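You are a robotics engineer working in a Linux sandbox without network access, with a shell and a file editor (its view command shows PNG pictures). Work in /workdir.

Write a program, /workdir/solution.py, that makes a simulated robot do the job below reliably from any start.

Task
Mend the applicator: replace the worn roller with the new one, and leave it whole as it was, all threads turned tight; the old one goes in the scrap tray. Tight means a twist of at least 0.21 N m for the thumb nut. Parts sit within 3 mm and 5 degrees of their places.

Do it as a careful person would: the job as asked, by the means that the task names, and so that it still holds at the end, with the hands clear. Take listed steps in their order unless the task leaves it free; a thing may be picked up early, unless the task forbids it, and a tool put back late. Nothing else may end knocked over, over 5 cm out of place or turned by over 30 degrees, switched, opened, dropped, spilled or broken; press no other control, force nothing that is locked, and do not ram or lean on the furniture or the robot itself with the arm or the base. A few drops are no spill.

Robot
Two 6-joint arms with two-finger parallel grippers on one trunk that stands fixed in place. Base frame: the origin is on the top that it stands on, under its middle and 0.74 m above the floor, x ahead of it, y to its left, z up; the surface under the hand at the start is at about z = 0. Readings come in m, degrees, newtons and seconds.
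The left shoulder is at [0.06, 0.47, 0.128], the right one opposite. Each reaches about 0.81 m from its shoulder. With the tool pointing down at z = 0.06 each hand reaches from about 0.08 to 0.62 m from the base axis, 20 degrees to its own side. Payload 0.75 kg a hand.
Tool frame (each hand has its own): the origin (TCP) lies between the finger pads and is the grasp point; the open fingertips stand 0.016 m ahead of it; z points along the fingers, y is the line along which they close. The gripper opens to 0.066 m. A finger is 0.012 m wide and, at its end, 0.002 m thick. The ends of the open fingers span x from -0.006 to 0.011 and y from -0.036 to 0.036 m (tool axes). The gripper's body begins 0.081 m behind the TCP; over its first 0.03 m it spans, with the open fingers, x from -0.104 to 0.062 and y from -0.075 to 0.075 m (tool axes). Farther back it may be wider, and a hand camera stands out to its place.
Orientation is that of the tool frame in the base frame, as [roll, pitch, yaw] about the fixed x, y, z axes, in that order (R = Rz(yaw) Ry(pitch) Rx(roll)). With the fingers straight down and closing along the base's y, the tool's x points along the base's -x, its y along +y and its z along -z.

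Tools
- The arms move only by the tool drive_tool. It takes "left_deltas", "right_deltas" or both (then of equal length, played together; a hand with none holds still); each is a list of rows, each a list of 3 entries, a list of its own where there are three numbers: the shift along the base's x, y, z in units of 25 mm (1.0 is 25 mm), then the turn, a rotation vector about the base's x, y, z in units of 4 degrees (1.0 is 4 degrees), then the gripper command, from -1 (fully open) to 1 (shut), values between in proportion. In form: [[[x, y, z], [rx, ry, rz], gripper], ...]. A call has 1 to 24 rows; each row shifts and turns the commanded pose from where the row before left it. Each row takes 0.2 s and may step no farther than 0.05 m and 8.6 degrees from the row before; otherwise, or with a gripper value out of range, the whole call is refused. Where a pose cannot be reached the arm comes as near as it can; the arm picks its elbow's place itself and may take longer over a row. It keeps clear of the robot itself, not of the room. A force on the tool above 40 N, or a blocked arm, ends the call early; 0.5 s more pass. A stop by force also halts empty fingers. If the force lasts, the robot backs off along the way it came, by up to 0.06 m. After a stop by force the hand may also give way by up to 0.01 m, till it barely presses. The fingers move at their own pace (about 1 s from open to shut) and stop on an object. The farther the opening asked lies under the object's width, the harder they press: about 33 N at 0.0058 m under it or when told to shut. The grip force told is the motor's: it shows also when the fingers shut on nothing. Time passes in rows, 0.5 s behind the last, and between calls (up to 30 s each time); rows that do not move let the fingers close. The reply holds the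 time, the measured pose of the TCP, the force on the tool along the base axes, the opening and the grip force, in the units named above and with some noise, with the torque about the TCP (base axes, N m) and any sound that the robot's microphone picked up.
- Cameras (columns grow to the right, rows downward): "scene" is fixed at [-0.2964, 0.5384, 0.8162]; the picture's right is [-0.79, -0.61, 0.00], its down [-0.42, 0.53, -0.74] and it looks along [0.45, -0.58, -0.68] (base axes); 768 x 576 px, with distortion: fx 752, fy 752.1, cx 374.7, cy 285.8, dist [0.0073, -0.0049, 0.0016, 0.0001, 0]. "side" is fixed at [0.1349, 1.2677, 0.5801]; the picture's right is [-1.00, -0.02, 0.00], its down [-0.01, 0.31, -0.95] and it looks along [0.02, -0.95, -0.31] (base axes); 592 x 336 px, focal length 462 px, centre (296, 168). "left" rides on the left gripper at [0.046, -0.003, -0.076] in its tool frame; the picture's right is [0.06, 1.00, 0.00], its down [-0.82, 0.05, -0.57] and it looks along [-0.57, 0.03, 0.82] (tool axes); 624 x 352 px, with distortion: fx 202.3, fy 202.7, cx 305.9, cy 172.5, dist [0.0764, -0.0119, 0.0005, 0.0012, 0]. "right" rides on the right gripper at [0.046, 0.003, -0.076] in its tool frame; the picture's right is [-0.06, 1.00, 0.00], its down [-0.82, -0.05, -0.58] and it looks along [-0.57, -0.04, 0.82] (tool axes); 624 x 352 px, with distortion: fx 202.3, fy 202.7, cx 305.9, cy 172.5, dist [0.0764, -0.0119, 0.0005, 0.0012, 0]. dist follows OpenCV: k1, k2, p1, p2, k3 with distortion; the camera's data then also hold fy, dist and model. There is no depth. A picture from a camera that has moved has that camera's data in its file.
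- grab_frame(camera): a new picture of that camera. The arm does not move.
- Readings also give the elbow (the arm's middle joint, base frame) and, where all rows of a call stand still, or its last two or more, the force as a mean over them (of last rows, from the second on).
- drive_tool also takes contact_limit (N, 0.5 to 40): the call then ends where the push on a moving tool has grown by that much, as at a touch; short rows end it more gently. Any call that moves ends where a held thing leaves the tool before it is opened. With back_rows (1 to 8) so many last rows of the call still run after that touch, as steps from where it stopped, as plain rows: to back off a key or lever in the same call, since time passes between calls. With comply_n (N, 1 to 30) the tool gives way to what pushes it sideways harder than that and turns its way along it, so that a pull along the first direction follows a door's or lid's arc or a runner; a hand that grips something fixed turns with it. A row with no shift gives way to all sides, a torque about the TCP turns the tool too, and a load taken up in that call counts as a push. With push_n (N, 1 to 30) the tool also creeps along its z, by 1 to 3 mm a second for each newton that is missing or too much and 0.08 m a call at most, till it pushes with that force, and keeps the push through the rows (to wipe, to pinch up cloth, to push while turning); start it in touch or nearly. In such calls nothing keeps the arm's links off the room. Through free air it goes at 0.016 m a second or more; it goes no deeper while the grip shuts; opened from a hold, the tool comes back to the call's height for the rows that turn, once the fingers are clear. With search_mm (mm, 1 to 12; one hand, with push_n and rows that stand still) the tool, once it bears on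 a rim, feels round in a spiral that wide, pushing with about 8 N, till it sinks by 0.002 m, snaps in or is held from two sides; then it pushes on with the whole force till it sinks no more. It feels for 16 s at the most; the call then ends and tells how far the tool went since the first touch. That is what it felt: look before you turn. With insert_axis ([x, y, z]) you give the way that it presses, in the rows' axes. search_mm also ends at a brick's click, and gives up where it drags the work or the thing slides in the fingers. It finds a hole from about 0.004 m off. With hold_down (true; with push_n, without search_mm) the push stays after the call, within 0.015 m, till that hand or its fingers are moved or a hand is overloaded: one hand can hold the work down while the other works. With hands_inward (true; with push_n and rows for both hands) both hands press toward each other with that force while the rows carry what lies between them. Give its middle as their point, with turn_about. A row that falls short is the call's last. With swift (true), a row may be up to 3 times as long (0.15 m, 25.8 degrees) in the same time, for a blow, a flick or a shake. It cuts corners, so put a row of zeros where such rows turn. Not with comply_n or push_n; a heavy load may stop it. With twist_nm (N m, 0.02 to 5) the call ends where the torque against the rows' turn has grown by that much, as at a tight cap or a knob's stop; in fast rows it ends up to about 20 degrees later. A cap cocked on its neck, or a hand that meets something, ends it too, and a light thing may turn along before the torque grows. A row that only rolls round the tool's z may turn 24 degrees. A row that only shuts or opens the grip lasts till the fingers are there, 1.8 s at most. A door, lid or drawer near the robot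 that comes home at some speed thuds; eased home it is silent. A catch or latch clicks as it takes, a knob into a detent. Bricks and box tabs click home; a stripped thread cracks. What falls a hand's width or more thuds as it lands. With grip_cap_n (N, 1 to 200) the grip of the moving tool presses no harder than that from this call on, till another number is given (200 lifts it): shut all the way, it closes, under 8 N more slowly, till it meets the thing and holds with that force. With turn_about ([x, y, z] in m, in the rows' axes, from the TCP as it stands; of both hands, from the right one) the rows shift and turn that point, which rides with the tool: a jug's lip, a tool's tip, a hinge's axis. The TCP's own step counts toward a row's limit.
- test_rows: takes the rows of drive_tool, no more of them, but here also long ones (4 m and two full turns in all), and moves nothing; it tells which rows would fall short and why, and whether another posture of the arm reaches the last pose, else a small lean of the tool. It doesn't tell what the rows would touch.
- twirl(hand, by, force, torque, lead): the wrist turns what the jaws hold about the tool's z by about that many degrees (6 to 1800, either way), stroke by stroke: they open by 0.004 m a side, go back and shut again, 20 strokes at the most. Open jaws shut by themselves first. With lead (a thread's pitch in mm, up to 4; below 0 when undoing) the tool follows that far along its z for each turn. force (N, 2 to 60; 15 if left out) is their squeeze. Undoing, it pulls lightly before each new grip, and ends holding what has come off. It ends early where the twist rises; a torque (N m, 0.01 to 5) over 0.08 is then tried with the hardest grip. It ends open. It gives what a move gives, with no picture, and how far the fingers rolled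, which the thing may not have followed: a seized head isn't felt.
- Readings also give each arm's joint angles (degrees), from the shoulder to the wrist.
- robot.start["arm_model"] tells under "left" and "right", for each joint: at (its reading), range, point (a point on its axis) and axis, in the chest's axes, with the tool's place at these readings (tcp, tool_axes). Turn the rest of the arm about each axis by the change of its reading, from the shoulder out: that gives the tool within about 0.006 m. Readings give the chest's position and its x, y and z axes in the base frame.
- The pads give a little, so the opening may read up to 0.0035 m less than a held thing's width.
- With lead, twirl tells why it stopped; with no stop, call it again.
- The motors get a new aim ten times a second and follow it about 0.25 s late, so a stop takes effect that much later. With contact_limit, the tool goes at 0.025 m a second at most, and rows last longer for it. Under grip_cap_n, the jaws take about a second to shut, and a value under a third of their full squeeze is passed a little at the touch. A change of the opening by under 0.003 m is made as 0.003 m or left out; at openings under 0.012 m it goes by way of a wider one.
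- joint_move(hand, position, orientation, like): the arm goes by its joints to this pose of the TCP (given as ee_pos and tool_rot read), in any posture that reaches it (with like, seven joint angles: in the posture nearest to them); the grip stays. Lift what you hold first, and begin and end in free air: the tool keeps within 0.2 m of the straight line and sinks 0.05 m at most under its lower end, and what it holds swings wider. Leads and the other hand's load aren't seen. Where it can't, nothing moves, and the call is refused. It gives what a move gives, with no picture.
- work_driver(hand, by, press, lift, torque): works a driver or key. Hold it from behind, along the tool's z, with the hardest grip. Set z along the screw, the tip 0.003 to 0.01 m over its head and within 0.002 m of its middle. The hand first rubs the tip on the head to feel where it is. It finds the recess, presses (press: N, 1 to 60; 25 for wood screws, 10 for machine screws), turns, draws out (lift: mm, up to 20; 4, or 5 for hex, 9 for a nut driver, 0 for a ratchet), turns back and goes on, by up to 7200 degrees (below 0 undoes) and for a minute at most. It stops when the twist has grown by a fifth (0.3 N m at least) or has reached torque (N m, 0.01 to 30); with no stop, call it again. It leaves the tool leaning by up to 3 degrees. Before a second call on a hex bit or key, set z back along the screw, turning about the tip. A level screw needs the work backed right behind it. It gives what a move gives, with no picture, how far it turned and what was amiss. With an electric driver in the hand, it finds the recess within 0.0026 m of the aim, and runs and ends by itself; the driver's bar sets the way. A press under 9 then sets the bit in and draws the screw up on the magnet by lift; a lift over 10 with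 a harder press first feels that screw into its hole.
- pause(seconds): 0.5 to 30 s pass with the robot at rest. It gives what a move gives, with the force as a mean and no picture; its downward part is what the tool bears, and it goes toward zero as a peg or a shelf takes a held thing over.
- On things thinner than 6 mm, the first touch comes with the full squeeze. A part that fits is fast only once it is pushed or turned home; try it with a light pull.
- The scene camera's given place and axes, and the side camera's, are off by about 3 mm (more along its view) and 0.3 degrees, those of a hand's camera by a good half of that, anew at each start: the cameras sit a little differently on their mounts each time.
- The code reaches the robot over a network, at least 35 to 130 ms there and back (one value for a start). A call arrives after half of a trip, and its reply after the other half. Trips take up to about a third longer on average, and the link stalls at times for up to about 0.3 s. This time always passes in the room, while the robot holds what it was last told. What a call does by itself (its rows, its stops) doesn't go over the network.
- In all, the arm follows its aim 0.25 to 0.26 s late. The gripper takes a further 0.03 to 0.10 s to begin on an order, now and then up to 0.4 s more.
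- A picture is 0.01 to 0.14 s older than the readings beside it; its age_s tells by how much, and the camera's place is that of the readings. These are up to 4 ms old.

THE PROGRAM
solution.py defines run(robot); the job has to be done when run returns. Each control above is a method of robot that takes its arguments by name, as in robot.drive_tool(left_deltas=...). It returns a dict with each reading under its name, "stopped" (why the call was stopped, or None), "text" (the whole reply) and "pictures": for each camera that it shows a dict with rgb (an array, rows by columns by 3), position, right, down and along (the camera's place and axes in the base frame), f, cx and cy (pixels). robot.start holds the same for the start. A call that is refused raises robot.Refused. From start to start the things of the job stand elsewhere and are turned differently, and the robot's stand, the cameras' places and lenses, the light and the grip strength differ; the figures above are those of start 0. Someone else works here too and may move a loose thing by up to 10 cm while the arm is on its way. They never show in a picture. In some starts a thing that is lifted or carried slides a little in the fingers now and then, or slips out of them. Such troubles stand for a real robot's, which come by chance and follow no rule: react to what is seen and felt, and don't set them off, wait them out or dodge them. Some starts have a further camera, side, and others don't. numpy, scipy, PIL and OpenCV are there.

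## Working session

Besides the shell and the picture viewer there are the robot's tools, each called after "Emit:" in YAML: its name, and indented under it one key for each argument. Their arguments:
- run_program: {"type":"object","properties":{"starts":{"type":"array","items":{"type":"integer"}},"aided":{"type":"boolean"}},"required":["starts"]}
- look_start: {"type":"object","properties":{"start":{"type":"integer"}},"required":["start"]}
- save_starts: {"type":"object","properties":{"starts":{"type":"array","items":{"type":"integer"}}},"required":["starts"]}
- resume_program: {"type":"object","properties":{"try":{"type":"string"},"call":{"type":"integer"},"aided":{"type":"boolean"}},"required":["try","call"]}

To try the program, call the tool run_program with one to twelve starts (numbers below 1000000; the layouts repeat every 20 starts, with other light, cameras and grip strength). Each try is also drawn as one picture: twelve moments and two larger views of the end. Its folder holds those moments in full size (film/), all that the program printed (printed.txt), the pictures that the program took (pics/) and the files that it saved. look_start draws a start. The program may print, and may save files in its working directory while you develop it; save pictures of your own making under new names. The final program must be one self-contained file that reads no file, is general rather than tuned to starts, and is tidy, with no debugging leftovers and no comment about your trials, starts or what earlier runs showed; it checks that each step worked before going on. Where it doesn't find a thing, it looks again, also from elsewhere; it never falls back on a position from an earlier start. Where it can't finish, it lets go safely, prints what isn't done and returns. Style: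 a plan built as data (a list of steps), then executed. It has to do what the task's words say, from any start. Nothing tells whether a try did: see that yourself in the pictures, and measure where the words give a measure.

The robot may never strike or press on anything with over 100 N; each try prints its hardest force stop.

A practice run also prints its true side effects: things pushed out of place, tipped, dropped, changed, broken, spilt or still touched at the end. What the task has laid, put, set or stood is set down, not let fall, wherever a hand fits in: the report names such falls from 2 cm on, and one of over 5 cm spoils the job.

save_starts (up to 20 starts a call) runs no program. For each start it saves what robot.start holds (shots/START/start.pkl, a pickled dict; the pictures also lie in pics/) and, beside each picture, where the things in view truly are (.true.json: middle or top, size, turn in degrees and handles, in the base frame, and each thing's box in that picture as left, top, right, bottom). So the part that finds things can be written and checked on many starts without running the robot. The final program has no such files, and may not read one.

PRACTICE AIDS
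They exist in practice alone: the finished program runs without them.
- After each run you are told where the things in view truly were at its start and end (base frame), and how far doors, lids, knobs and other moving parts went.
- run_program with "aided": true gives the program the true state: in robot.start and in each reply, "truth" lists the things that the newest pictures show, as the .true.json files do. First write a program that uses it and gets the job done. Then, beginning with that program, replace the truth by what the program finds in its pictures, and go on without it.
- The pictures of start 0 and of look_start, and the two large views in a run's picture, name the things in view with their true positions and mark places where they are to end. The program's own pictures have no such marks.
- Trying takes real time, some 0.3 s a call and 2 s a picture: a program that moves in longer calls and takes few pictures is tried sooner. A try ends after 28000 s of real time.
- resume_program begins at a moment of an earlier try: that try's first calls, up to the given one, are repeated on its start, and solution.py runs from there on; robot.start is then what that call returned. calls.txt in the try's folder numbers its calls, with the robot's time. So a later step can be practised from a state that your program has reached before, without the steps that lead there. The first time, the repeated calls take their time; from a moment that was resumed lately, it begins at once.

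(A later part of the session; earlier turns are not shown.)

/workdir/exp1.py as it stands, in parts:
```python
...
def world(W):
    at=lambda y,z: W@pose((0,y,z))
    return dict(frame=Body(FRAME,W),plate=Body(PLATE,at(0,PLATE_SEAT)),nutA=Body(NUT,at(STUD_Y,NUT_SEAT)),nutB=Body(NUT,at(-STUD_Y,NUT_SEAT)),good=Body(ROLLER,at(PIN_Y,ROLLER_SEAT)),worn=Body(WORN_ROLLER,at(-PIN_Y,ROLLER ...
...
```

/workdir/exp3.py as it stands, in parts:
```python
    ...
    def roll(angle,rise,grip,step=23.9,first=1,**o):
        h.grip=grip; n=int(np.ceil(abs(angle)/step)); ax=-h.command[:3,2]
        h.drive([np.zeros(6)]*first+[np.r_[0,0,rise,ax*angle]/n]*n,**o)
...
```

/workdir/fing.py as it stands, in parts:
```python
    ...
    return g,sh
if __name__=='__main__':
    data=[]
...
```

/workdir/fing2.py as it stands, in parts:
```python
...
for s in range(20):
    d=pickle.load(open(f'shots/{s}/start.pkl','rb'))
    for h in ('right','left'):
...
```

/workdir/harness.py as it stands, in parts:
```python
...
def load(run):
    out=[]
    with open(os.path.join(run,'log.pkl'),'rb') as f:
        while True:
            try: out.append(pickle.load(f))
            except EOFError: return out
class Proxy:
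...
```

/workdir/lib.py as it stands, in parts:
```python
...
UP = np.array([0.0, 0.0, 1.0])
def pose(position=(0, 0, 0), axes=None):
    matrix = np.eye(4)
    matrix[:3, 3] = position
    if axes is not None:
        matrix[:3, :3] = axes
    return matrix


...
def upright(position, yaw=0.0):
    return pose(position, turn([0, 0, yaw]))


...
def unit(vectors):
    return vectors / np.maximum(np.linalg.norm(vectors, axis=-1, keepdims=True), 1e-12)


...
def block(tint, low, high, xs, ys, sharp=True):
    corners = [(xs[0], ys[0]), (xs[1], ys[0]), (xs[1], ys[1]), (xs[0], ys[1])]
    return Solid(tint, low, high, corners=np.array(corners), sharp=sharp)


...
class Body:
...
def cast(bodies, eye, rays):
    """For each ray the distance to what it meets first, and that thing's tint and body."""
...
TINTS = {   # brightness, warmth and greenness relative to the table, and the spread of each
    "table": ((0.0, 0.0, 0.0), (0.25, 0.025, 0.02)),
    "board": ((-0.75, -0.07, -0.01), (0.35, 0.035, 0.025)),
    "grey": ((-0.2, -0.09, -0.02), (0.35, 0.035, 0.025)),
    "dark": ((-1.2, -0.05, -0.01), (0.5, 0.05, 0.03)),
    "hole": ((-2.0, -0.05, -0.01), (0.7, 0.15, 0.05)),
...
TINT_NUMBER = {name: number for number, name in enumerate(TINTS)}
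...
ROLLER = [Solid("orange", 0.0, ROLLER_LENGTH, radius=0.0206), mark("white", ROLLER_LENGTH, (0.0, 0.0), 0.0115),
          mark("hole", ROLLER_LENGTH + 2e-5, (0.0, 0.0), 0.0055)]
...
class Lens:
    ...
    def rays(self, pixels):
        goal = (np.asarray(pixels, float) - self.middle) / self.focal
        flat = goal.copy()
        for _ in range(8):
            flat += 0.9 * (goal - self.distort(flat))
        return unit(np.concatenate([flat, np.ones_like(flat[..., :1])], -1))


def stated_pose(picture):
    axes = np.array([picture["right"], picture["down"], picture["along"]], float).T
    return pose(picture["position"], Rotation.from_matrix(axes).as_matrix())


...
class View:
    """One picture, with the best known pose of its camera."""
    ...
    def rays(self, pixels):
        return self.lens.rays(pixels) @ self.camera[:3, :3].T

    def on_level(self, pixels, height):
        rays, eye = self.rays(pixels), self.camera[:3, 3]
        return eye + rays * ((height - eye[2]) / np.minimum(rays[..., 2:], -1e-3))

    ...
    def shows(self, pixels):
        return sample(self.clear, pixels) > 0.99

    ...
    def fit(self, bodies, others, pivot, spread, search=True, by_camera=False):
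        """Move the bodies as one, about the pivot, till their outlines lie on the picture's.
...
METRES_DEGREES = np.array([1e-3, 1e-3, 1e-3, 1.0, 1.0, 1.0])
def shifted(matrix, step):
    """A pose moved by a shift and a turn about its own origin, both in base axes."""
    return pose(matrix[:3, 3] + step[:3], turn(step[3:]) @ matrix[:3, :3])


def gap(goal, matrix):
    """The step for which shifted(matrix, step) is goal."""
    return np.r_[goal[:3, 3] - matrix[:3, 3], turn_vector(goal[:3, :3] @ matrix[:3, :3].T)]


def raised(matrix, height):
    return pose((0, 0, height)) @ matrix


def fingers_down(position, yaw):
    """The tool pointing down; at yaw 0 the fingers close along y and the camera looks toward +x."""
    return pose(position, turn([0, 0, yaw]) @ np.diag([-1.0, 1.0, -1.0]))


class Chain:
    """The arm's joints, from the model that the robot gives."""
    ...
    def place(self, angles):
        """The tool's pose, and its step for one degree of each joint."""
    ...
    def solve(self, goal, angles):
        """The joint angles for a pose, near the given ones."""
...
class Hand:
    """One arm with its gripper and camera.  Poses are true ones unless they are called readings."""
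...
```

```bash
cd /workdir; cat runs/008_start0/printed.txt
```

```text
90 down t 136.3 tool [ 180.06 -264.11  114.51] tilt [-0.5  0. ] q6 164.4 lag [ 0.  -1.1  2.1  0.1  0.3  0.2] w 0.0281 F [ 1.6  4.5 -1.3] T -0.02  
91 back t 140.1 tool [ 181.5  -266.89  113.82] tilt [-0.4 -1.1] q6 -164.2 lag [-1.5  1.8  3.1  1.   0.2  1.1] w 0.0443 F [1.3 2.8 0.6] T -0.04  
92 turn t 144.2 tool [ 180.15 -265.88  112.39] tilt [-0.8 -0.1] q6 164.4 lag [-0.1  0.8  3.2  0.2 -0.   0.2] w 0.0274 F [-0.2  0.6  5.5] T 0.01  
93 back t 148.0 tool [ 182.18 -265.87  111.16] tilt [-0.4 -1. ] q6 -163.8 lag [-2.1  0.8  4.7  0.9  0.2  1. ] w 0.0446 F [ 1.1  3.6 -0.4] T 0.03  
94 turn t 152.2 tool [ 180.77 -263.22  110.38] tilt [-0.7  0.4] q6 164.9 lag [-0.6 -1.9  4.1 -0.2  0.   0. ] w 0.0277 F [ 3.4  6.6 -0.9] T -0.02  
95 back t 156.1 tool [ 181.61 -265.42  110.35] tilt [-0.4 -0.9] q6 -163.6 lag [-1.5  0.3  4.4  0.9  0.3  0.9] w 0.0446 F [0.7 3.5 0.4] T 0.01  
96 turn t 159.9 tool [ 180.47 -264.63  109.18] tilt [-0.8  0.1] q6 165.5 lag [-0.3 -0.5  4.2  0.1 -0.   0.4] w 0.0295 F [0.9 2.9 1.5] T 0.01  
97 back t 163.7 tool [ 182.33 -265.81  109.93] tilt [-0.3 -1. ] q6 -164.0 lag [-2.2  0.7  3.7  0.9  0.4  1.1] w 0.0443 F [1.9 3.  0.2] T 0.01  
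98 turn t 167.8 tool [ 180.4  -263.02  108.6 ] tilt [-0.9  0.1] q6 164.6 lag [-0.2 -2.1  3.7  0.  -0.1  0. ] w 0.0281 F [0.2 3.1 0.2] T -0.01  
99 back t 171.7 tool [ 181.44 -265.4   108.87] tilt [-0.4 -0.8] q6 -163.6 lag [-1.3  0.3  3.7  0.8  0.2  1.1] w 0.0443 F [2.3 2.9 1.2] T 0.0  
100 slow t 178.6 tool [ 180.28 -265.09  107.71] tilt [-0.9 -0. ] q6 165.2 lag [-0.1  0.   3.8  0.1 -0.1  0.3] w 0.0274 F [-0.2  2.7  1.9] T -0.03  
101 back t 182.5 tool [ 181.55 -266.53  108.43] tilt [-0.2 -0.9] q6 -163.6 lag [-1.4  1.4  3.3  0.8  0.4  1.2] w 0.0446 F [2.7 3.2 0.1] T -0.03  
102 slow t 186.9 tool [ 180.53 -264.78  107.98] tilt [-2.4 -0.2] q6 35.1 lag [0. 0. 0. 0. 0. 0.] w 0.0292 F [0.1 1.8 0.6] T -0.13 stopped in row 15 (right hand): the torque grew by the amount asked; the commanded pose is now the measured one 
103 look 514 0.96 jump [ 0.12 -0.14 -0.17 -0.06 -0.05  0.09]
   truth [('thumb nut', [0.18, -0.035, 0.097], -90.0, 0), ('thumb nut', [0.18, -0.265, 0.097], 33.0, 0)]
104 rest t 188.6 tool [ 180.65 -264.92  107.81] tilt [-2.3 -0.3] q6 34.8 lag [ 0.   0.   0.   0.   0.  -0.2] w 0.0292 F [-1.   0.5 -0.9] T -0.13  right_mean force: [-0.46, 0.83, -0.22] | 
105 step t 189.4 tool [ 180.55 -264.93  107.81] tilt [-2.2 -0.3] q6 35.0 lag [ 0.1  0.   0.   0.1  0.1 -2.1] w 0.0292 F [-0.4 -1.6 -0.9] T 0.13  
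106 step t 190.2 tool [ 180.55 -264.94  107.79] tilt [-2.2 -0.4] q6 36.1 lag [ 0.1  0.   0.   0.2  0.1 -3.1] w 0.0292 F [-0.2  0.   0.2] T 0.22  
107 step t 191.1 tool [ 180.65 -264.92  107.8 ] tilt [-2.3 -0.3] q6 38.1 lag [ 0.   0.   0.   0.1 -0.  -3.1] w 0.0292 F [-0.3 -1.  -0.7] T 0.21  
108 step t 191.9 tool [ 179.93 -265.    107.8 ] tilt [-2.3 -0.4] q6 41.0 lag [ 0.7  0.1  0.   0.2 -0.  -2.2] w 0.0284 F [0.5 0.3 1.7] T 0.08  
109 step t 192.7 tool [ 179.62 -265.06  107.77] tilt [-2.2 -0.5] q6 43.1 lag [ 1.   0.1  0.   0.2  0.1 -2.4] w 0.0281 F [0.1 0.3 3.6] T 0.11  
110 step t 193.6 tool [ 179.63 -265.02  107.78] tilt [-2.2 -0.4] q6 45.4 lag [ 1.   0.1  0.   0.2  0.1 -2. ] w 0.0277 F [1.4 0.7 2.4] T 0.07  
111 step t 194.4 tool [ 179.92 -264.93  107.76] tilt [-2.2 -0.4] q6 46.6 lag [ 0.7  0.   0.   0.2  0.1 -2.9] w 0.0277 F [1.9 0.7 3.4] T 0.15  
112 step t 195.2 tool [ 180.02 -265.01  107.66] tilt [-2.2 -0.4] q6 48.2 lag [ 0.6  0.1  0.1  0.3  0.1 -3.2] w 0.0277 F [-1.2 -2.3 -0.5] T 0.25  
   truth [('thumb nut', [0.18, -0.035, 0.097], -90.0, 0), ('thumb nut', [0.18, -0.265, 0.097], 30.0, 0)]
114 step t 196.2 tool [ 180.12 -264.99  107.65] tilt [-2.1 -0.4] q6 49.7 lag [ 0.5  0.1  0.1  0.2  0.1 -3.6] w 0.0274 F [-0.9 -0.1  1.5] T 0.24  
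115 step t 197.0 tool [ 180.12 -264.97  107.67] tilt [-2.2 -0.4] q6 51.5 lag [ 0.5  0.1  0.1  0.3  0.1 -3.8] w 0.0274 F [ 0.4  0.6 -0.9] T 0.31  
116 step t 197.9 tool [ 180.12 -264.95  107.71] tilt [-1.9 -0.5] q6 53.9 lag [ 0.5  0.   0.   0.4  0.3 -3.8] w 0.0274 F [ 0.4 -1.4  0.6] T 0.34  
117 step t 198.7 tool [ 180.12 -265.02  107.7 ] tilt [-1.9 -0.5] q6 55.7 lag [ 0.5  0.1  0.   0.3  0.3 -3.9] w 0.0274 F [-0.8 -2.7 -0.1] T 0.44  
118 step t 199.5 tool [ 180.22 -265.01  107.6 ] tilt [-2.  -0.5] q6 57.3 lag [ 0.4  0.1  0.1  0.4  0.2 -4.3] w 0.0274 F [-0.8 -3.5  0.1] T 0.39  
119 step t 200.4 tool [ 180.22 -265.    107.6 ] tilt [-1.9 -0.6] q6 59.1 lag [ 0.4  0.1  0.1  0.4  0.3 -4.5] w 0.0274 F [ 2.1 -0.4  1. ] T 0.43  
120 step t 201.2 tool [ 180.22 -264.99  107.69] tilt [-2.  -0.5] q6 61.1 lag [ 0.4  0.1  0.   0.4  0.2 -4.6] w 0.0274 F [2.4 1.5 0.8] T 0.45  
121 step t 202.0 tool [ 180.22 -265.09  107.67] tilt [-1.9 -0.6] q6 62.9 lag [ 0.4  0.2  0.   0.5  0.3 -4.8] w 0.0274 F [ 1.8  0.7 -0.1] T 0.48  
   truth [('thumb nut', [0.18, -0.035, 0.097], -90.0, 0), ('thumb nut', [0.18, -0.265, 0.097], 19.0, 0)]
123 step t 203.0 tool [ 180.11 -265.06  107.7 ] tilt [-1.9 -0.6] q6 64.6 lag [ 0.5  0.2  0.   0.5  0.2 -5.1] w 0.0274 F [ 0.6 -0.4 -0.9] T 0.59  
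124 step t 203.8 tool [ 180.11 -265.08  107.67] tilt [-2.  -0.6] q6 66.3 lag [ 0.5  0.2  0.   0.5  0.2 -5.4] w 0.0274 F [1.9 1.9 2.1] T 0.55  
125 step t 204.7 tool [ 180.12 -265.17  107.67] tilt [-1.9 -0.6] q6 68.1 lag [ 0.5  0.3  0.   0.6  0.3 -5.6] w 0.0277 F [ 0.3 -0.8  1.9] T 0.59  
126 step t 205.5 tool [ 180.12 -265.16  107.67] tilt [-1.9 -0.6] q6 69.9 lag [ 0.5  0.3  0.   0.5  0.2 -5.8] w 0.0277 F [1.5 1.2 2.5] T 0.6  
127 step t 206.3 tool [ 180.24 -265.17  107.64] tilt [-1.9 -0.6] q6 71.8 lag [ 0.4  0.3  0.   0.6  0.3 -6. ] w 0.0277 F [ 0.5 -1.6  5.5] T 0.67  
128 step t 207.2 tool [ 180.03 -265.15  107.64] tilt [-1.8 -0.6] q6 73.5 lag [ 0.6  0.3  0.   0.6  0.4 -6.3] w 0.0277 F [-0.7 -3.5  1.4] T 0.75  
129 step t 208.0 tool [ 179.93 -265.06  107.64] tilt [-1.7 -0.7] q6 75.4 lag [ 0.7  0.2  0.   0.7  0.4 -6.5] w 0.0277 F [-1.3 -3.2  1.2] T 0.76  
130 step t 208.8 tool [ 179.53 -264.99  107.63] tilt [-1.8 -0.8] q6 78.2 lag [ 1.1  0.1  0.   0.7  0.3 -5.9] w 0.0281 F [-0.5 -2.4  3.8] T 0.68  
   truth [('thumb nut', [0.18, -0.035, 0.097], -90.0, 0), ('thumb nut', [0.18, -0.265, 0.097], 9.0, 0)]
132 step t 209.8 tool [ 179.43 -264.98  107.62] tilt [-1.7 -0.8] q6 80.1 lag [ 1.2  0.1  0.   0.7  0.4 -6.1] w 0.0281 F [0.2 0.3 0.2] T 0.67  
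133 step t 210.6 tool [ 178.55 -264.28  107.82] tilt [-1.9 -0.7] q6 85.3 lag [ 2.1 -0.6 -0.2  0.7  0.2 -6. ] w 0.0288 F [-2.4 -1.1  1.3] T 0.62  
134 step t 211.4 tool [ 177.08 -263.64  107.56] tilt [-2.  -0.7] q6 90.8 lag [ 3.6 -1.2  0.1  0.6  0.1 -5.6] w 0.0292 F [-2.6  0.8  0. ] T 0.53  
135 step t 212.3 tool [ 176.44 -262.49  107.54] tilt [-2.  -0.4] q6 96.8 lag [ 4.3 -2.4  0.1  0.3  0.1 -4.8] w 0.0288 F [-1.1  3.6 -0.4] T 0.4  
136 step t 213.1 tool [ 175.79 -260.37  107.83] tilt [-2.2 -0.2] q6 103.0 lag [ 5.  -4.4 -0.1  0.  -0.2 -3.5] w 0.0277 F [-2.3  5.5 -0.3] T 0.21  
137 step t 213.9 tool [ 175.32 -259.59  107.84] tilt [-2.3 -0.3] q6 107.0 lag [ 5.5 -5.2 -0.1  0.2 -0.2 -4.5] w 0.027 F [-2.6  7.3 -0.2] T 0.35  
138 step t 214.8 tool [ 175.28 -258.3   107.92] tilt [-2.3 -0. ] q6 111.5 lag [ 5.6 -6.5 -0.2 -0.1 -0.2 -5.2] w 0.0266 F [-0.2  8.4 -0.1] T 0.41  
139 step t 215.6 tool [ 175.03 -257.42  107.91] tilt [-2.1  0.1] q6 115.7 lag [ 5.9 -7.4 -0.2 -0.2 -0.1 -6.1] w 0.0266 F [ 1.5 13.7 -5.9] T 0.52  
   truth [('thumb nut', [0.18, -0.035, 0.097], -90.0, 0), ('thumb nut', [0.18, -0.265, 0.097], 7.0, 0)]
141 step t 216.6 tool [ 174.7  -256.27  107.77] tilt [-2.1  0.3] q6 120.9 lag [ 6.3 -8.6 -0.1 -0.4 -0.1 -6.1] w 0.0263 F [-1.4 12.1 -2.2] T 0.54  
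142 step t 217.4 tool [ 175.79 -254.44  107.67] tilt [-2.   0.5] q6 128.9 lag [  5.3 -10.4   0.   -0.7   0.   -3. ] w 0.0245 F [ 1.5 17.6 -7.7] T 0.05  
143 step t 218.2 tool [ 176.48 -253.25  108.13] tilt [-1.7  0.8] q6 133.4 lag [  4.7 -11.6  -0.5  -1.1   0.2  -3.5] w 0.023 F [ 2.  18.5 -4.1] T 0.11  
144 step t 219.1 tool [ 177.44 -251.87  108.01] tilt [-1.7  0.9] q6 138.0 lag [  3.8 -13.   -0.4  -1.1   0.3  -3.8] w 0.022 F [  5.5  21.6 -10.4] T 0.23  
145 step t 220.1 tool [ 177.8  -251.18  108.1 ] tilt [-1.7  1. ] q6 142.4 lag [  3.5 -13.7  -0.5  -1.2   0.3  -4.4] w 0.0209 F [  5.6  22.1 -11.9] T 0.25  
146 step t 220.9 tool [ 178.43 -250.6   108.97] tilt [-1.6  1. ] q6 146.4 lag [  2.9 -14.3  -1.4  -1.2   0.4  -5.4] w 0.0205 F [  7.3  23.  -11.6] T 0.4  
147 step t 221.8 tool [ 181.06 -248.49  110.32] tilt [-1.1  1.6] q6 154.4 lag [  0.4 -16.4  -2.8  -1.9   0.8  -2.3] w 0.0166 F [ 11.5  28.  -15.5] T -0.1  
148 step t 222.6 tool [ 182.6  -247.68  111.1 ] tilt [-1.   1.8] q6 157.1 lag [ -1.1 -17.2  -3.6  -2.1   0.9  -4.4] w 0.0137 F [ 14.   30.9 -16.5] T 0.29  
   truth [('thumb nut', [0.18, -0.035, 0.097], -90.0, 0), ('thumb nut', [0.18, -0.265, 0.097], 7.0, 0)]
150 step t 223.6 tool [ 183.88 -247.29  111.35] tilt [-0.7  2.1] q6 162.5 lag [ -2.3 -17.6  -3.9  -2.4   1.1  -3.9] w 0.0119 F [15.5 30.1 -6.2] T 0.22  
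151 step t 224.4 tool [ 185.02 -246.99  111.24] tilt [-0.6  2.2] q6 166.9 lag [ -3.4 -17.9  -3.8  -2.4   1.2  -4.4] w 0.0108 F [ 14.4  32.  -10.7] T 0.28  
152 step t 225.5 tool [ 190.3  -247.91  112.38] tilt [0.1 2.3] q6 172.6 lag [0. 0. 0. 0. 0. 0.] w 0.0 F [-0.3 -1.8  0.2] T 0.01 stopped in row 1 (right hand): the force on the tool passed its limit at 43 N (the readings are from after the stop); the commanded pose is now the measured one 
153 look 220 0.98 jump [-0.04  0.09  0.46 -0.03  0.02 -0.07]
   truth [('thumb nut', [0.18, -0.035, 0.097], -90.0, 0), ('thumb nut', [0.18, -0.265, 0.097], 7.0, 0)]
```

```bash
cd /workdir
cat > exp4.py <<'E'
from lib import *
from harness import extra
def run(robot):
    H={s:Hand(robot,s) for s in ('left','right')}
    def test(h,goals):
        rows=[]; c=h.command
        for G in goals:
            d=gap(G,c); c=G; rows.append([(d[:3]/.025).tolist(),(d[3:]/4).tolist(),-1])
        r=robot.test_rows(**{h.side+'_deltas':rows}); return r
    first=True
    for side,p in (('right',(0.072,-0.067)),('right',(0.086,0.009)),('left',(0.086,0.009)),('left',(0.067,0.078)),('right',(0.104,0.036)),('right',(0.02,-0.2)),('right',(0.25,0.06))):
        h=H[side]; q1=np.degrees(np.arctan2(p[1]-h.chain.points[0,1],p[0]-0.06))
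        for lean in (0,15):
          for yaw in (q1+np.arange(-150,151,30) if p[0]>0.03 and p[0]<0.2 else [q1]):
            G=fingers_down((*p,0.047),yaw)
            away=unit(np.array([p[0],p[1],0]))
            G=shifted(G,np.r_[0,0,0,np.cross(UP,away)*lean])
            via=fingers_down((0.25,p[1],0.2),(yaw+0)/2)
            r=test(h,[via,pose((0.25,p[1],0.2),G[:3,:3]),raised(G,0.12),G])
            if first: print({k:v for k,v in r.items() if k not in('truth',)}); first=False
            print(side,p,'lean',lean,'yaw',round(yaw),r['text'][:330].replace('\n',' | '))
E
cat > solution.py <<'E'
import sys; sys.path.insert(0,'/workdir')
import harness, exp4
def run(robot): exp4.run(harness.Proxy(robot))
E
```

```text
(no output)
```

Emit:
run_program:
  starts: [0]

```text
start 0: the program ran to its end; ended at 14 s after 114 calls; force stops 0; side effects: none; picture: runs/009_start0/film.png
truly, at the start (base frame, m): side plate middle [0.18, -0.15, 0.083], turned -90.0 degrees; roller middle [0.18, -0.09, 0.047], turned -90.0 degrees; brass guide middle [0.18, -0.15, 0.047], turned -90.0 degrees; roller middle [0.332, 0.112, 0.028], turned 179.0 degrees; thumb nut middle [0.18, -0.035, 0.097], turned -90.0 degrees; thumb nut middle [0.18, -0.265, 0.097], turned -90.0 degrees; worn roller middle [0.18, -0.21, 0.047], turned -90.0 degrees; scrap tray top [0.2, 0.215, 0.004], turned -90.0 degrees; taped stock carton middle [0.53, 0.36, 0.05], turned -92.0 degrees; leaflet middle [0.507, -0.101, 0.133], turned -82.0 degrees; scrap tray middle [0.2, 0.215, 0.018], turned -90.0 degrees
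truly, at the end (base frame, m): side plate middle [0.18, -0.15, 0.083], turned -90.0 degrees; roller middle [0.18, -0.09, 0.047], turned -90.0 degrees; brass guide middle [0.18, -0.15, 0.047], turned -90.0 degrees; roller middle [0.332, 0.112, 0.028], turned 179.0 degrees; thumb nut middle [0.18, -0.035, 0.097], turned -90.0 degrees; thumb nut middle [0.18, -0.265, 0.097], turned -90.0 degrees; worn roller middle [0.18, -0.21, 0.047], turned -90.0 degrees; scrap tray top [0.2, 0.215, 0.004], turned -90.0 degrees; taped stock carton middle [0.53, 0.36, 0.05], turned -92.0 degrees; leaflet middle [0.507, -0.101, 0.133], turned -82.0 degrees; scrap tray middle [0.2, 0.215, 0.018], turned -90.0 degrees
(row 2: the arm is stretched; short by 0.001 m and 36.0 degrees; another posture of the arm reaches the last pose)
right (0.104, 0.036) lean 15 yaw -35 right hand would fall short: row 2, 3 (row 2: the arm is stretched; short by 0.001 m and 22.0 degrees; another posture of the arm reaches the last pose)
right (0.104, 0.036) lean 15 yaw -5 right hand would fall short: row 2, 3 (row 2: the arm is stretched; short by 0.001 m and 15.0 degrees; another posture of the arm reaches the last pose)
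right (0.104, 0.036) lean 15 yaw 25 right hand would fall short: row 2, 3 (row 2: the arm is stretched; short by 0.001 m and 18.0 degrees; another posture of the arm reaches the last pose)
right (0.104, 0.036) lean 15 yaw 55 right hand would fall short: row 2, 3 (row 2: the arm is stretched; short by 0.001 m and 28.0 degrees; another posture of the arm reaches the last pose)
right (0.104, 0.036) lean 15 yaw 85 right hand would fall short: row 2, 3 (row 2: the arm is stretched; short by 0.002 m and 37.0 degrees; another posture of the arm reaches the last pose)
right (0.104, 0.036) lean 15 yaw 115 right hand would fall short: row 2, 3 (row 2: the arm is stretched; short by 0.002 m and 48.0 degrees; another posture of the arm reaches the last pose)
right (0.104, 0.036) lean 15 yaw 145 right hand would fall short: row 2, 3 (row 2: the arm is stretched; short by 0.002 m and 57.0 degrees; another posture of the arm reaches the last pose)
right (0.104, 0.036) lean 15 yaw 175 right hand would fall short: row 2, 3 (row 2: the arm is stretched; short by 0.003 m and 63.0 degrees; another posture of the arm reaches the last pose)
right (0.104, 0.036) lean 15 yaw 205 right hand would fall short: row 2, 3 (row 2: the arm is stretched; short by 0.002 m and 80.0 degrees; another posture of the arm reaches the last pose)
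right (0.104, 0.036) lean 15 yaw 235 right hand would fall short: row 2, 3 (row 2: the arm is stretched; short by 0.004 m and 83.0 degrees; another posture of the arm reaches the last pose)
right (0.02, -0.2) lean 0 yaw 98 every row is in reach
right (0.02, -0.2) lean 15 yaw 98 every row is in reach
right (0.25, 0.06) lean 0 yaw 70 right hand would fall short: row 1, 2, 3 (row 1: the arm is stretched; short by 0.03 m and 3.0 degrees; another posture of the arm reaches the last pose)
right (0.25, 0.06) lean 15 yaw 70 right hand would fall short: row 1, 2, 3, 4 (row 1: the arm is stretched; short by 0.03 m and 3.0 degrees; another posture of the arm reaches the last pose)
```

```bash
cd /workdir; cut -c1-260 runs/009_start0/printed.txt
```

```text
{'stopped': None, 'text': 'every row is in reach', 'every row is in reach': '', 'pictures': {}}
right (0.072, -0.067) lean 0 yaw -62 every row is in reach
right (0.072, -0.067) lean 0 yaw -32 every row is in reach
right (0.072, -0.067) lean 0 yaw -2 every row is in reach
right (0.072, -0.067) lean 0 yaw 28 every row is in reach
right (0.072, -0.067) lean 0 yaw 58 every row is in reach
right (0.072, -0.067) lean 0 yaw 88 every row is in reach
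right (0.072, -0.067) lean 0 yaw 118 every row is in reach
right (0.072, -0.067) lean 0 yaw 148 right hand would fall short: row 4 (row 4: the arm would meet the robot's body; short by 0.051 m and 0.0 degrees; no clear posture reaches the last pose from here; it does with the tool turned by [-3.0, 15.0, 0.0] degrees a
right (0.072, -0.067) lean 0 yaw 178 every row is in reach
right (0.072, -0.067) lean 0 yaw 208 every row is in reach
right (0.072, -0.067) lean 0 yaw 238 every row is in reach
right (0.072, -0.067) lean 15 yaw -62 every row is in reach
right (0.072, -0.067) lean 15 yaw -32 every row is in reach
right (0.072, -0.067) lean 15 yaw -2 every row is in reach
right (0.072, -0.067) lean 15 yaw 28 every row is in reach
right (0.072, -0.067) lean 15 yaw 58 every row is in reach
right (0.072, -0.067) lean 15 yaw 88 every row is in reach
right (0.072, -0.067) lean 15 yaw 118 every row is in reach
right (0.072, -0.067) lean 15 yaw 148 every row is in reach
right (0.072, -0.067) lean 15 yaw 178 every row is in reach
right (0.072, -0.067) lean 15 yaw 208 every row is in reach
right (0.072, -0.067) lean 15 yaw 238 right hand would fall short: row 2 (row 2: joint 6 at its end (1 is at the shoulder); short by 0.001 m and 5.0 degrees; another posture of the arm reaches the last pose)
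right (0.086, 0.009) lean 0 yaw -63 right hand would fall short: row 4 (row 4: the arm would meet the robot's body; short by 0.011 m and 0.0 degrees; no clear posture reaches the last pose from here; it does with the tool turned by [-14.0, 27.0, 0.0] degrees a
right (0.086, 0.009) lean 0 yaw -33 every row is in reach
right (0.086, 0.009) lean 0 yaw -3 every row is in reach
right (0.086, 0.009) lean 0 yaw 27 every row is in reach
right (0.086, 0.009) lean 0 yaw 57 every row is in reach
right (0.086, 0.009) lean 0 yaw 87 right hand would fall short: row 4 (row 4: the arm would meet the robot's body; short by 0.011 m and 0.0 degrees; no clear posture reaches the last pose from here; it does with the tool turned by [2.0, 30.0, 0.0] degrees abou
right (0.086, 0.009) lean 0 yaw 117 right hand would fall short: row 4 (row 4: the arm would meet the robot's body; short by 0.016 m and 0.0 degrees; no clear posture reaches the last pose from here; it does with the tool turned by [-14.0, 27.0, 0.0] degrees a
right (0.086, 0.009) lean 0 yaw 147 every row is in reach
right (0.086, 0.009) lean 0 yaw 177 right hand would fall short: row 4 (row 4: the arm would meet the robot's body; short by 0.062 m and 0.0 degrees; no clear posture reaches the last pose from here; it does with the tool turned by [-15.0, 1.0, 0.0] degrees ab
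right (0.086, 0.009) lean 0 yaw 207 right hand would fall short: row 4 (row 4: the arm would meet the robot's body; short by 0.021 m and 0.0 degrees; no clear posture reaches the last pose from here; it does with the tool turned by [13.0, 7.0, 0.0] degrees abo
right (0.086, 0.009) lean 0 yaw 237 every row is in reach
right (0.086, 0.009) lean 15 yaw -63 every row is in reach
right (0.086, 0.009) lean 15 yaw -33 every row is in reach
right (0.086, 0.009) lean 15 yaw -3 every row is in reach
right (0.086, 0.009) lean 15 yaw 27 every row is in reach
right (0.086, 0.009) lean 15 yaw 57 every row is in reach
right (0.086, 0.009) lean 15 yaw 87 every row is in reach
right (0.086, 0.009) lean 15 yaw 117 every row is in reach
right (0.086, 0.009) lean 15 yaw 147 every row is in reach
right (0.086, 0.009) lean 15 yaw 177 every row is in reach
right (0.086, 0.009) lean 15 yaw 207 every row is in reach
right (0.086, 0.009) lean 15 yaw 237 every row is in reach
left (0.086, 0.009) lean 0 yaw -237 left hand would fall short: row 4 (row 4: the arm would meet the robot's body; short by 0.014 m and 0.0 degrees; no clear posture reaches the last pose from here; it does with the tool turned by [-29.0, 6.0, 0.0] degrees abo
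left (0.086, 0.009) lean 0 yaw -207 every row is in reach
left (0.086, 0.009) lean 0 yaw -177 left hand would fall short: row 4 (row 4: the arm would meet the robot's body; short by 0.06 m and 0.0 degrees; no clear posture reaches the last pose from here; it does with the tool turned by [-11.0, 10.0, 0.0] degrees abo
left (0.086, 0.009) lean 0 yaw -147 every row is in reach
left (0.086, 0.009) lean 0 yaw -117 left hand would fall short: row 4 (row 4: the arm would meet the robot's body; short by 0.004 m and 0.0 degrees; no clear posture reaches the last pose from here; it does with the tool turned by [7.0, 13.0, 0.0] degrees abou
left (0.086, 0.009) lean 0 yaw -87 left hand would fall short: row 4 (row 4: the arm would meet the robot's body; short by 0.012 m and 0.0 degrees; no clear posture reaches the last pose from here; it does with the tool turned by [-2.0, 30.0, 0.0] degrees abou
left (0.086, 0.009) lean 0 yaw -57 left hand would fall short: row 4 (row 4: the arm would meet the robot's body; short by 0.016 m and 0.0 degrees; no clear posture reaches the last pose from here; it does with the tool turned by [-16.0, 25.0, 0.0] degrees abo
left (0.086, 0.009) lean 0 yaw -27 every row is in reach
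left (0.086, 0.009) lean 0 yaw 3 every row is in reach
left (0.086, 0.009) lean 0 yaw 33 every row is in reach
left (0.086, 0.009) lean 0 yaw 63 left hand would fall short: row 4 (row 4: the arm would meet the robot's body; short by 0.011 m and 0.0 degrees; no clear posture reaches the last pose from here; it does with the tool turned by [-9.0, 28.0, 0.0] degrees about
left (0.086, 0.009) lean 15 yaw -237 left hand would fall short: row 4 (row 4: the arm would meet the robot's body; short by 0.004 m and 0.0 degrees; no clear posture reaches the last pose from here; it does with the tool turned by [-12.0, -8.0, 3.0] degrees a
left (0.086, 0.009) lean 15 yaw -207 every row is in reach
left (0.086, 0.009) lean 15 yaw -177 every row is in reach
left (0.086, 0.009) lean 15 yaw -147 every row is in reach
left (0.086, 0.009) lean 15 yaw -117 every row is in reach
left (0.086, 0.009) lean 15 yaw -87 left hand would fall short: row 4 (row 4: the arm would meet the robot's body; short by 0.004 m and 0.0 degrees; no clear posture reaches the last pose from here; it does with the tool turned by [-1.0, 15.0, 0.0] degrees abo
left (0.086, 0.009) lean 15 yaw -57 every row is in reach
left (0.086, 0.009) lean 15 yaw -27 every row is in reach
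left (0.086, 0.009) lean 15 yaw 3 every row is in reach
left (0.086, 0.009) lean 15 yaw 33 every row is in reach
left (0.086, 0.009) lean 15 yaw 63 left hand would fall short: row 4 (row 4: the arm would meet the robot's body; short by 0.004 m and 0.0 degrees; no clear posture reaches the last pose from here; it does with the tool turned by [-5.0, 14.0, 1.0] degrees abou
left (0.067, 0.078) lean 0 yaw -239 every row is in reach
left (0.067, 0.078) lean 0 yaw -209 every row is in reach
left (0.067, 0.078) lean 0 yaw -179 every row is in reach
left (0.067, 0.078) lean 0 yaw -149 left hand would fall short: row 4 (row 4: the arm would meet the robot's body; short by 0.039 m and 0.0 degrees; no clear posture reaches the last pose from here; it does with the tool turned by [-13.0, -8.0, 0.0] degrees ab
left (0.067, 0.078) lean 0 yaw -119 every row is in reach
left (0.067, 0.078) lean 0 yaw -89 every row is in reach
left (0.067, 0.078) lean 0 yaw -59 every row is in reach
left (0.067, 0.078) lean 0 yaw -29 every row is in reach
left (0.067, 0.078) lean 0 yaw 1 every row is in reach
left (0.067, 0.078) lean 0 yaw 31 every row is in reach
left (0.067, 0.078) lean 0 yaw 61 every row is in reach
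left (0.067, 0.078) lean 15 yaw -239 left hand would fall short: row 2, 3 (row 2: joint 6 at its end (1 is at the shoulder); short by 0.003 m and 6.0 degrees; another posture of the arm reaches the last pose)
left (0.067, 0.078) lean 15 yaw -209 every row is in reach
left (0.067, 0.078) lean 15 yaw -179 every row is in reach
left (0.067, 0.078) lean 15 yaw -149 every row is in reach
left (0.067, 0.078) lean 15 yaw -119 every row is in reach
left (0.067, 0.078) lean 15 yaw -89 every row is in reach
left (0.067, 0.078) lean 15 yaw -59 every row is in reach
left (0.067, 0.078) lean 15 yaw -29 every row is in reach
left (0.067, 0.078) lean 15 yaw 1 every row is in reach
left (0.067, 0.078) lean 15 yaw 31 every row is in reach
left (0.067, 0.078) lean 15 yaw 61 every row is in reach
right (0.104, 0.036) lean 0 yaw -65 every row is in reach
right (0.104, 0.036) lean 0 yaw -35 every row is in reach
right (0.104, 0.036) lean 0 yaw -5 every row is in reach
right (0.104, 0.036) lean 0 yaw 25 every row is in reach
right (0.104, 0.036) lean 0 yaw 55 every row is in reach
right (0.104, 0.036) lean 0 yaw 85 every row is in reach
right (0.104, 0.036) lean 0 yaw 115 every row is in reach
right (0.104, 0.036) lean 0 yaw 145 right hand would fall short: row 2 (row 2: the arm is stretched; short by 0.003 m and 8.0 degrees; another posture of the arm reaches the last pose)
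right (0.104, 0.036) lean 0 yaw 175 right hand would fall short: row 2 (row 2: the arm is stretched; short by 0.003 m and 40.0 degrees; another posture of the arm reaches the last pose)
right (0.104, 0.036) lean 0 yaw 205 right hand would fall short: row 2 (row 2: the arm is stretched; short by 0.002 m and 63.0 degrees; another posture of the arm reaches the last pose)
right (0.104, 0.036) lean 0 yaw 235 right hand would fall short: row 2 (row 2: the arm is stretched; short by 0.003 m and 96.0 degrees; another posture of the arm reaches the last pose)
right (0.104, 0.036) lean 15 yaw -65 right hand would fall short: row 2, 3 (row 2: the arm is stretched; short by 0.001 m and 36.0 degrees; another posture of the arm reaches the last pose)
right (0.104, 0.036) lean 15 yaw -35 right hand would fall short: row 2, 3 (row 2: the arm is stretched; short by 0.001 m and 22.0 degrees; another posture of the arm reaches the last pose)
right (0.104, 0.036) lean 15 yaw -5 right hand would fall short: row 2, 3 (row 2: the arm is stretched; short by 0.001 m and 15.0 degrees; another posture of the arm reaches the last pose)
right (0.104, 0.036) lean 15 yaw 25 right hand would fall short: row 2, 3 (row 2: the arm is stretched; short by 0.001 m and 18.0 degrees; another posture of the arm reaches the last pose)
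right (0.104, 0.036) lean 15 yaw 55 right hand would fall short: row 2, 3 (row 2: the arm is stretched; short by 0.001 m and 28.0 degrees; another posture of the arm reaches the last pose)
right (0.104, 0.036) lean 15 yaw 85 right hand would fall short: row 2, 3 (row 2: the arm is stretched; short by 0.002 m and 37.0 degrees; another posture of the arm reaches the last pose)
right (0.104, 0.036) lean 15 yaw 115 right hand would fall short: row 2, 3 (row 2: the arm is stretched; short by 0.002 m and 48.0 degrees; another posture of the arm reaches the last pose)
right (0.104, 0.036) lean 15 yaw 145 right hand would fall short: row 2, 3 (row 2: the arm is stretched; short by 0.002 m and 57.0 degrees; another posture of the arm reaches the last pose)
right (0.104, 0.036) lean 15 yaw 175 right hand would fall short: row 2, 3 (row 2: the arm is stretched; short by 0.003 m and 63.0 degrees; another posture of the arm reaches the last pose)
right (0.104, 0.036) lean 15 yaw 205 right hand would fall short: row 2, 3 (row 2: the arm is stretched; short by 0.002 m and 80.0 degrees; another posture of the arm reaches the last pose)
right (0.104, 0.036) lean 15 yaw 235 right hand would fall short: row 2, 3 (row 2: the arm is stretched; short by 0.004 m and 83.0 degrees; another posture of the arm reaches the last pose)
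right (0.02, -0.2) lean 0 yaw 98 every row is in reach
right (0.02, -0.2) lean 15 yaw 98 every row is in reach
right (0.25, 0.06) lean 0 yaw 70 right hand would fall short: row 1, 2, 3 (row 1: the arm is stretched; short by 0.03 m and 3.0 degrees; another posture of the arm reaches the last pose)
right (0.25, 0.06) lean 15 yaw 70 right hand would fall short: row 1, 2, 3, 4 (row 1: the arm is stretched; short by 0.03 m and 3.0 degrees; another posture of the arm reaches the last pose)
```

```bash
cd /workdir
cat > t2.py <<'E'
from lib import *
import pickle, json
st=pickle.load(open('shots/0/start.pkl','rb'))
c=Chain(st,'right'); print(c.limits); print(c.points); print(c.axes.round(2)); print(Chain(st,'left').limits)
for z in (0.02,0.045,0.08,0.11,0.14,0.17,0.2,0.25):
    q=c.rest.copy(); out=[]
    for r in np.arange(0.3,0.62,0.005):
        G=fingers_down((0.06+r*0.3,-0.47+r*0.954,z),70); q=c.solve(G,q)
        e=gap(G,c.place(q)[0])
        if np.abs(e/METRES_DEGREES).max()>0.3 or (q<c.limits[:,0]).any() or (q>c.limits[:,1]).any(): break
        out.append((round(r,3),q.round(0)))
    q=c.rest.copy(); inn=None
    for r in np.arange(0.3,0.03,-0.005):
        G=fingers_down((0.06+r*0.3,-0.47+r*0.954,z),70); q=c.solve(G,q)
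        e=gap(G,c.place(q)[0])
        if np.abs(e/METRES_DEGREES).max()>0.3 or (q<c.limits[:,0]).any() or (q>c.limits[:,1]).any(): break
        inn=(round(r,3),q.round(0))
    print(z,out[-1],out[-3],inn)
E
python3 t2.py
```

```text
[[-175.  175.]
 [-104.   70.]
 [   2.  178.]
 [-175.  175.]
 [-105.  126.]
 [-175.  175.]]
[[ 0.059906   -0.470012    0.08      ]
 [ 0.059906   -0.470012    0.128     ]
 [ 0.09891222 -0.4389198   0.4298    ]
 [ 0.25493702 -0.314951    0.447     ]
 [ 0.33284944 -0.25286658  0.4556    ]
 [ 0.3317492  -0.25406636  0.3509    ]]
[[ 0.    0.    1.  ]
 [-0.62  0.78  0.  ]
 [-0.62  0.78  0.  ]
 [ 0.78  0.62  0.09]
 [-0.62  0.78 -0.  ]
 [-0.01 -0.01 -1.  ]]
[[-175.  175.]
 [-104.   70.]
 [   2.  178.]
 [-175.  175.]
 [-105.  126.]
 [-175.  175.]]
0.02 (np.float64(0.595), array([73., 64., 24.,  0., 92.,  2.])) (np.float64(0.585), array([73., 58., 36.,  0., 87.,  2.])) (np.float64(0.035), array([ 72., -68., 173.,   0.,  75.,   2.]))
0.045 (np.float64(0.595), array([ 73.,  68.,  11.,   0., 101.,   2.])) (np.float64(0.585), array([73., 58., 31.,  0., 91.,  2.])) (np.float64(0.035), array([ 72., -70., 168.,   0.,  82.,   2.]))
0.08 (np.float64(0.585), array([ 73.,  60.,  19.,   0., 101.,   2.])) (np.float64(0.575), array([73., 53., 33.,  0., 94.,  2.])) (np.float64(0.035), array([ 72., -71., 161.,   0.,  90.,   2.]))
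0.11 (np.float64(0.575), array([ 73.,  56.,  22.,   0., 102.,   2.])) (np.float64(0.565), array([73., 50., 34.,  0., 96.,  2.])) (np.float64(0.035), array([ 72., -71., 156.,   0.,  95.,   2.]))
0.14 (np.float64(0.565), array([ 73.,  53.,  21.,   0., 105.,   2.])) (np.float64(0.555), array([ 73.,  47.,  34.,   0., 100.,   2.])) (np.float64(0.035), array([ 72., -70., 150.,   0., 100.,   2.]))
0.17 (np.float64(0.555), array([ 73.,  53.,  15.,   0., 112.,   2.])) (np.float64(0.545), array([ 73.,  45.,  32.,   0., 104.,   2.])) (np.float64(0.035), array([ 72., -68., 144.,   0., 104.,   2.]))
0.2 (np.float64(0.54), array([ 73.,  48.,  18.,   0., 113.,   2.])) (np.float64(0.53), array([ 73.,  41.,  32.,   0., 107.,   2.])) (np.float64(0.035), array([ 72., -66., 137.,   0., 108.,   2.]))
0.25 (np.float64(0.51), array([ 73.,  41.,  22.,   0., 117.,   2.])) (np.float64(0.5), array([ 73.,  35.,  33.,   0., 112.,   2.])) (np.float64(0.035), array([ 72., -62., 127.,   0., 115.,   2.]))
```

```bash
cd /workdir && cat > tints.py <<'E'
from lib import *
import pickle, json, collections
def gather(v,bodies,acc,step=2):
    px=np.mgrid[2:v.lens.size[0]-2:step,2:v.lens.size[1]-2:step]; sh=px.shape[1:]; px=px.reshape(2,-1).T
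    d,t,o=cast(bodies,v.camera[:3,3],v.rays(px))
    spots=v.on_level(px,0)
    t=np.where((o<0)&~((np.abs(spots[:,:2]-(0.15,-0.05))<(0.18,0.3)).all(1)),-1,t); t=np.where(v.shows(px),t,-1)
    T=t.reshape(sh)
    for name,k in TINT_NUMBER.items():
        m=cv2.erode((T==k).astype(np.uint8),np.ones((3,3) if name not in('hole','white') else (2,2),np.uint8)).ravel()>0
        if m.sum()>=3:
            s=v.shade[px[m,1],px[m,0]]; acc[name].append(s[np.random.default_rng(0).integers(0,len(s),200)])
def report(acc):
    for n,l in acc.items():
        a=np.vstack(l); q=np.percentile(a,[5,25,50,75,95],axis=0)
        print(f'{n:7s} {len(l):3d}',' | '.join(' '.join(f'{x:6.3f}' for x in q[:,k]) for k in range(3)),'  now',TINTS[n])
if __name__=='__main__':
    import exp1
    acc=collections.defaultdict(list)
    TRAY=[block('red',0,0.035,(-.065,.065),(-.06,.06))]
    for s in range(20):
        st=pickle.load(open(f'shots/{s}/start.pkl','rb')); pic=st['pictures']['scene']
        th=json.load(open(f'shots/{s}/pics/000_scene.true.json'))['things']
        X=[t for t in th if t['name']=='side plate'][0]['centre'][0]
        B=list(exp1.world(pose((X,-0.15,0))).values()); v=View(pic,stated_pose(pic))
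        f=v.fit(B,[],pose((X,-.15,0)),[.006]*3+[.3]*3,by_camera=True)
        for t in th:
            if t['name']=='roller' and t['centre'][2]<0.04: B.append(Body(ROLLER,pose((*t['centre'][:2],0))))
            if t['name']=='scrap tray' and 'centre' in t: B.append(Body(TRAY,upright((*t['centre'][:2],0),t['yaw'])))
        print(s,f.edges,round(f.share,2),end='; ')
        gather(v,B,acc,1)
    print(); report(acc)
    acc=collections.defaultdict(list)
    for v,t,m in pickle.load(open('v5.pkl','rb')): gather(v,list(exp1.world(pose((.18,-0.15,0))).values()),acc)
    report(acc)
E
python3 tints.py
```

```text
0 953 0.96; 1 1076 0.98; 2 993 0.97; 3 969 0.98; 4 814 0.88; 5 1087 0.96; 6 983 0.98; 7 934 0.91; 8 960 0.97; 9 785 0.84; 10 1113 0.97; 11 933 0.96; 12 838 0.85; 13 984 0.97; 14 1048 0.94; 15 770 0.77; 16 1037 0.97; 17 927 0.96; 18 1079 0.95; 19 887 0.89; 
table    20 -1.257 -0.200 -0.033  0.021  0.086 | -0.099 -0.004  0.000  0.004  0.013 | -0.032 -0.003 -0.000  0.001  0.003   now ((0.0, 0.0, 0.0), (0.25, 0.025, 0.02))
board    20 -1.320 -0.929 -0.854 -0.792 -0.693 | -0.088 -0.077 -0.071 -0.064 -0.014 | -0.024 -0.019 -0.017 -0.014 -0.002   now ((-0.75, -0.07, -0.01), (0.35, 0.035, 0.025))
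grey     20 -1.060 -0.475 -0.247 -0.141 -0.007 | -0.099 -0.082 -0.076 -0.071 -0.055 | -0.031 -0.023 -0.020 -0.018 -0.016   now ((-0.2, -0.09, -0.02), (0.35, 0.035, 0.025))
dark     20 -1.714 -1.176 -0.963 -0.897 -0.793 | -0.168 -0.084 -0.068 -0.062 -0.046 | -0.043 -0.025 -0.021 -0.018 -0.012   now ((-1.2, -0.05, -0.01), (0.5, 0.05, 0.03))
hole     20 -2.276 -1.165 -0.785 -0.485 -0.274 | -0.331 -0.222 -0.132 -0.037 -0.003 | -0.068 -0.048 -0.032 -0.012 -0.001   now ((-2.0, -0.05, -0.01), (0.7, 0.15, 0.05))
blue     20 -1.120 -0.663 -0.417 -0.342 -0.291 | -0.375 -0.357 -0.341 -0.320 -0.273 | -0.072 -0.068 -0.065 -0.061 -0.055   now ((-0.5, -0.38, -0.03), (0.5, 0.09, 0.04))
yellow   20 -1.100 -0.455 -0.274 -0.133 -0.040 | -0.097  0.193  0.218  0.243  0.283 | -0.023  0.076  0.085  0.093  0.106   now ((-0.15, 0.25, 0.1), (0.3, 0.08, 0.05))
orange   20 -1.448 -0.962 -0.738 -0.438 -0.198 |  0.326  0.399  0.444  0.480  0.513 | -0.066 -0.053 -0.048 -0.045 -0.035   now ((-0.45, 0.5, -0.1), (0.5, 0.12, 0.06))
white    20 -0.117  0.132  0.261  0.334  0.402 | -0.054 -0.037 -0.011  0.039  0.154 | -0.034 -0.025 -0.019 -0.016 -0.006   now ((0.1, -0.06, -0.01), (0.3, 0.05, 0.03))
steel    20 -1.217 -0.914 -0.727 -0.586 -0.417 | -0.113 -0.085 -0.075 -0.052 -0.015 | -0.031 -0.022 -0.018 -0.014 -0.006   now ((-0.5, -0.06, -0.01), (0.7, 0.05, 0.03))
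brass    20 -1.420 -1.155 -0.964 -0.858 -0.746 |  0.118  0.200  0.270  0.339  0.390 |  0.015  0.032  0.048  0.061  0.075   now ((-0.9, 0.3, 0.08), (0.6, 0.12, 0.06))
brown    20 -2.165 -1.610 -1.355 -1.175 -0.970 | -0.003  0.112  0.145  0.172  0.212 | -0.026 -0.003  0.004  0.010  0.021   now ((-1.4, 0.2, 0.02), (0.6, 0.12, 0.05))
red      18 -1.330 -1.003 -0.779 -0.604  0.102 | -0.047  0.199  0.296  0.351  0.447 | -0.231 -0.190 -0.166 -0.116 -0.016   now ((-0.9, 0.35, -0.25), (0.5, 0.12, 0.08))
table     4 -0.333 -0.122 -0.039 -0.009  0.025 | -0.008 -0.003  0.001  0.006  0.019 | -0.004 -0.002  0.000  0.002  0.005   now ((0.0, 0.0, 0.0), (0.25, 0.025, 0.02))
board     4 -1.962 -0.869 -0.813 -0.741 -0.489 | -0.075 -0.067 -0.061 -0.054 -0.017 | -0.024 -0.019 -0.016 -0.014 -0.009   now ((-0.75, -0.07, -0.01), (0.35, 0.035, 0.025))
grey      4 -0.871 -0.316 -0.146 -0.021  0.138 | -0.081 -0.077 -0.074 -0.069 -0.055 | -0.023 -0.020 -0.019 -0.017 -0.014   now ((-0.2, -0.09, -0.02), (0.35, 0.035, 0.025))
dark      4 -1.600 -1.377 -1.060 -0.511 -0.231 | -0.267 -0.216 -0.058 -0.046 -0.031 | -0.060 -0.052 -0.022 -0.015 -0.008   now ((-1.2, -0.05, -0.01), (0.5, 0.05, 0.03))
hole      4 -2.666 -1.741 -1.402 -0.668  0.410 | -0.395 -0.173 -0.078 -0.041  0.021 | -0.081 -0.046 -0.023 -0.018  0.000   now ((-2.0, -0.05, -0.01), (0.7, 0.15, 0.05))
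blue      4 -1.483 -0.636 -0.473 -0.383 -0.228 | -0.371 -0.340 -0.295 -0.227 -0.061 | -0.069 -0.065 -0.061 -0.054 -0.037   now ((-0.5, -0.38, -0.03), (0.5, 0.09, 0.04))
yellow    2 -0.707 -0.482 -0.297 -0.147 -0.079 |  0.162  0.189  0.209  0.234  0.285 |  0.060  0.074  0.082  0.091  0.104   now ((-0.15, 0.25, 0.1), (0.3, 0.08, 0.05))
orange    1 -0.969 -0.939 -0.893 -0.839 -0.836 |  0.369  0.378  0.410  0.419  0.453 | -0.060 -0.057 -0.055 -0.051 -0.047   now ((-0.45, 0.5, -0.1), (0.5, 0.12, 0.06))
brown     1 -1.279 -1.203 -1.203 -1.154 -1.135 |  0.096  0.096  0.103  0.103  0.145 | -0.004 -0.001  0.007  0.007  0.012   now ((-1.4, 0.2, 0.02), (0.6, 0.12, 0.05))
```

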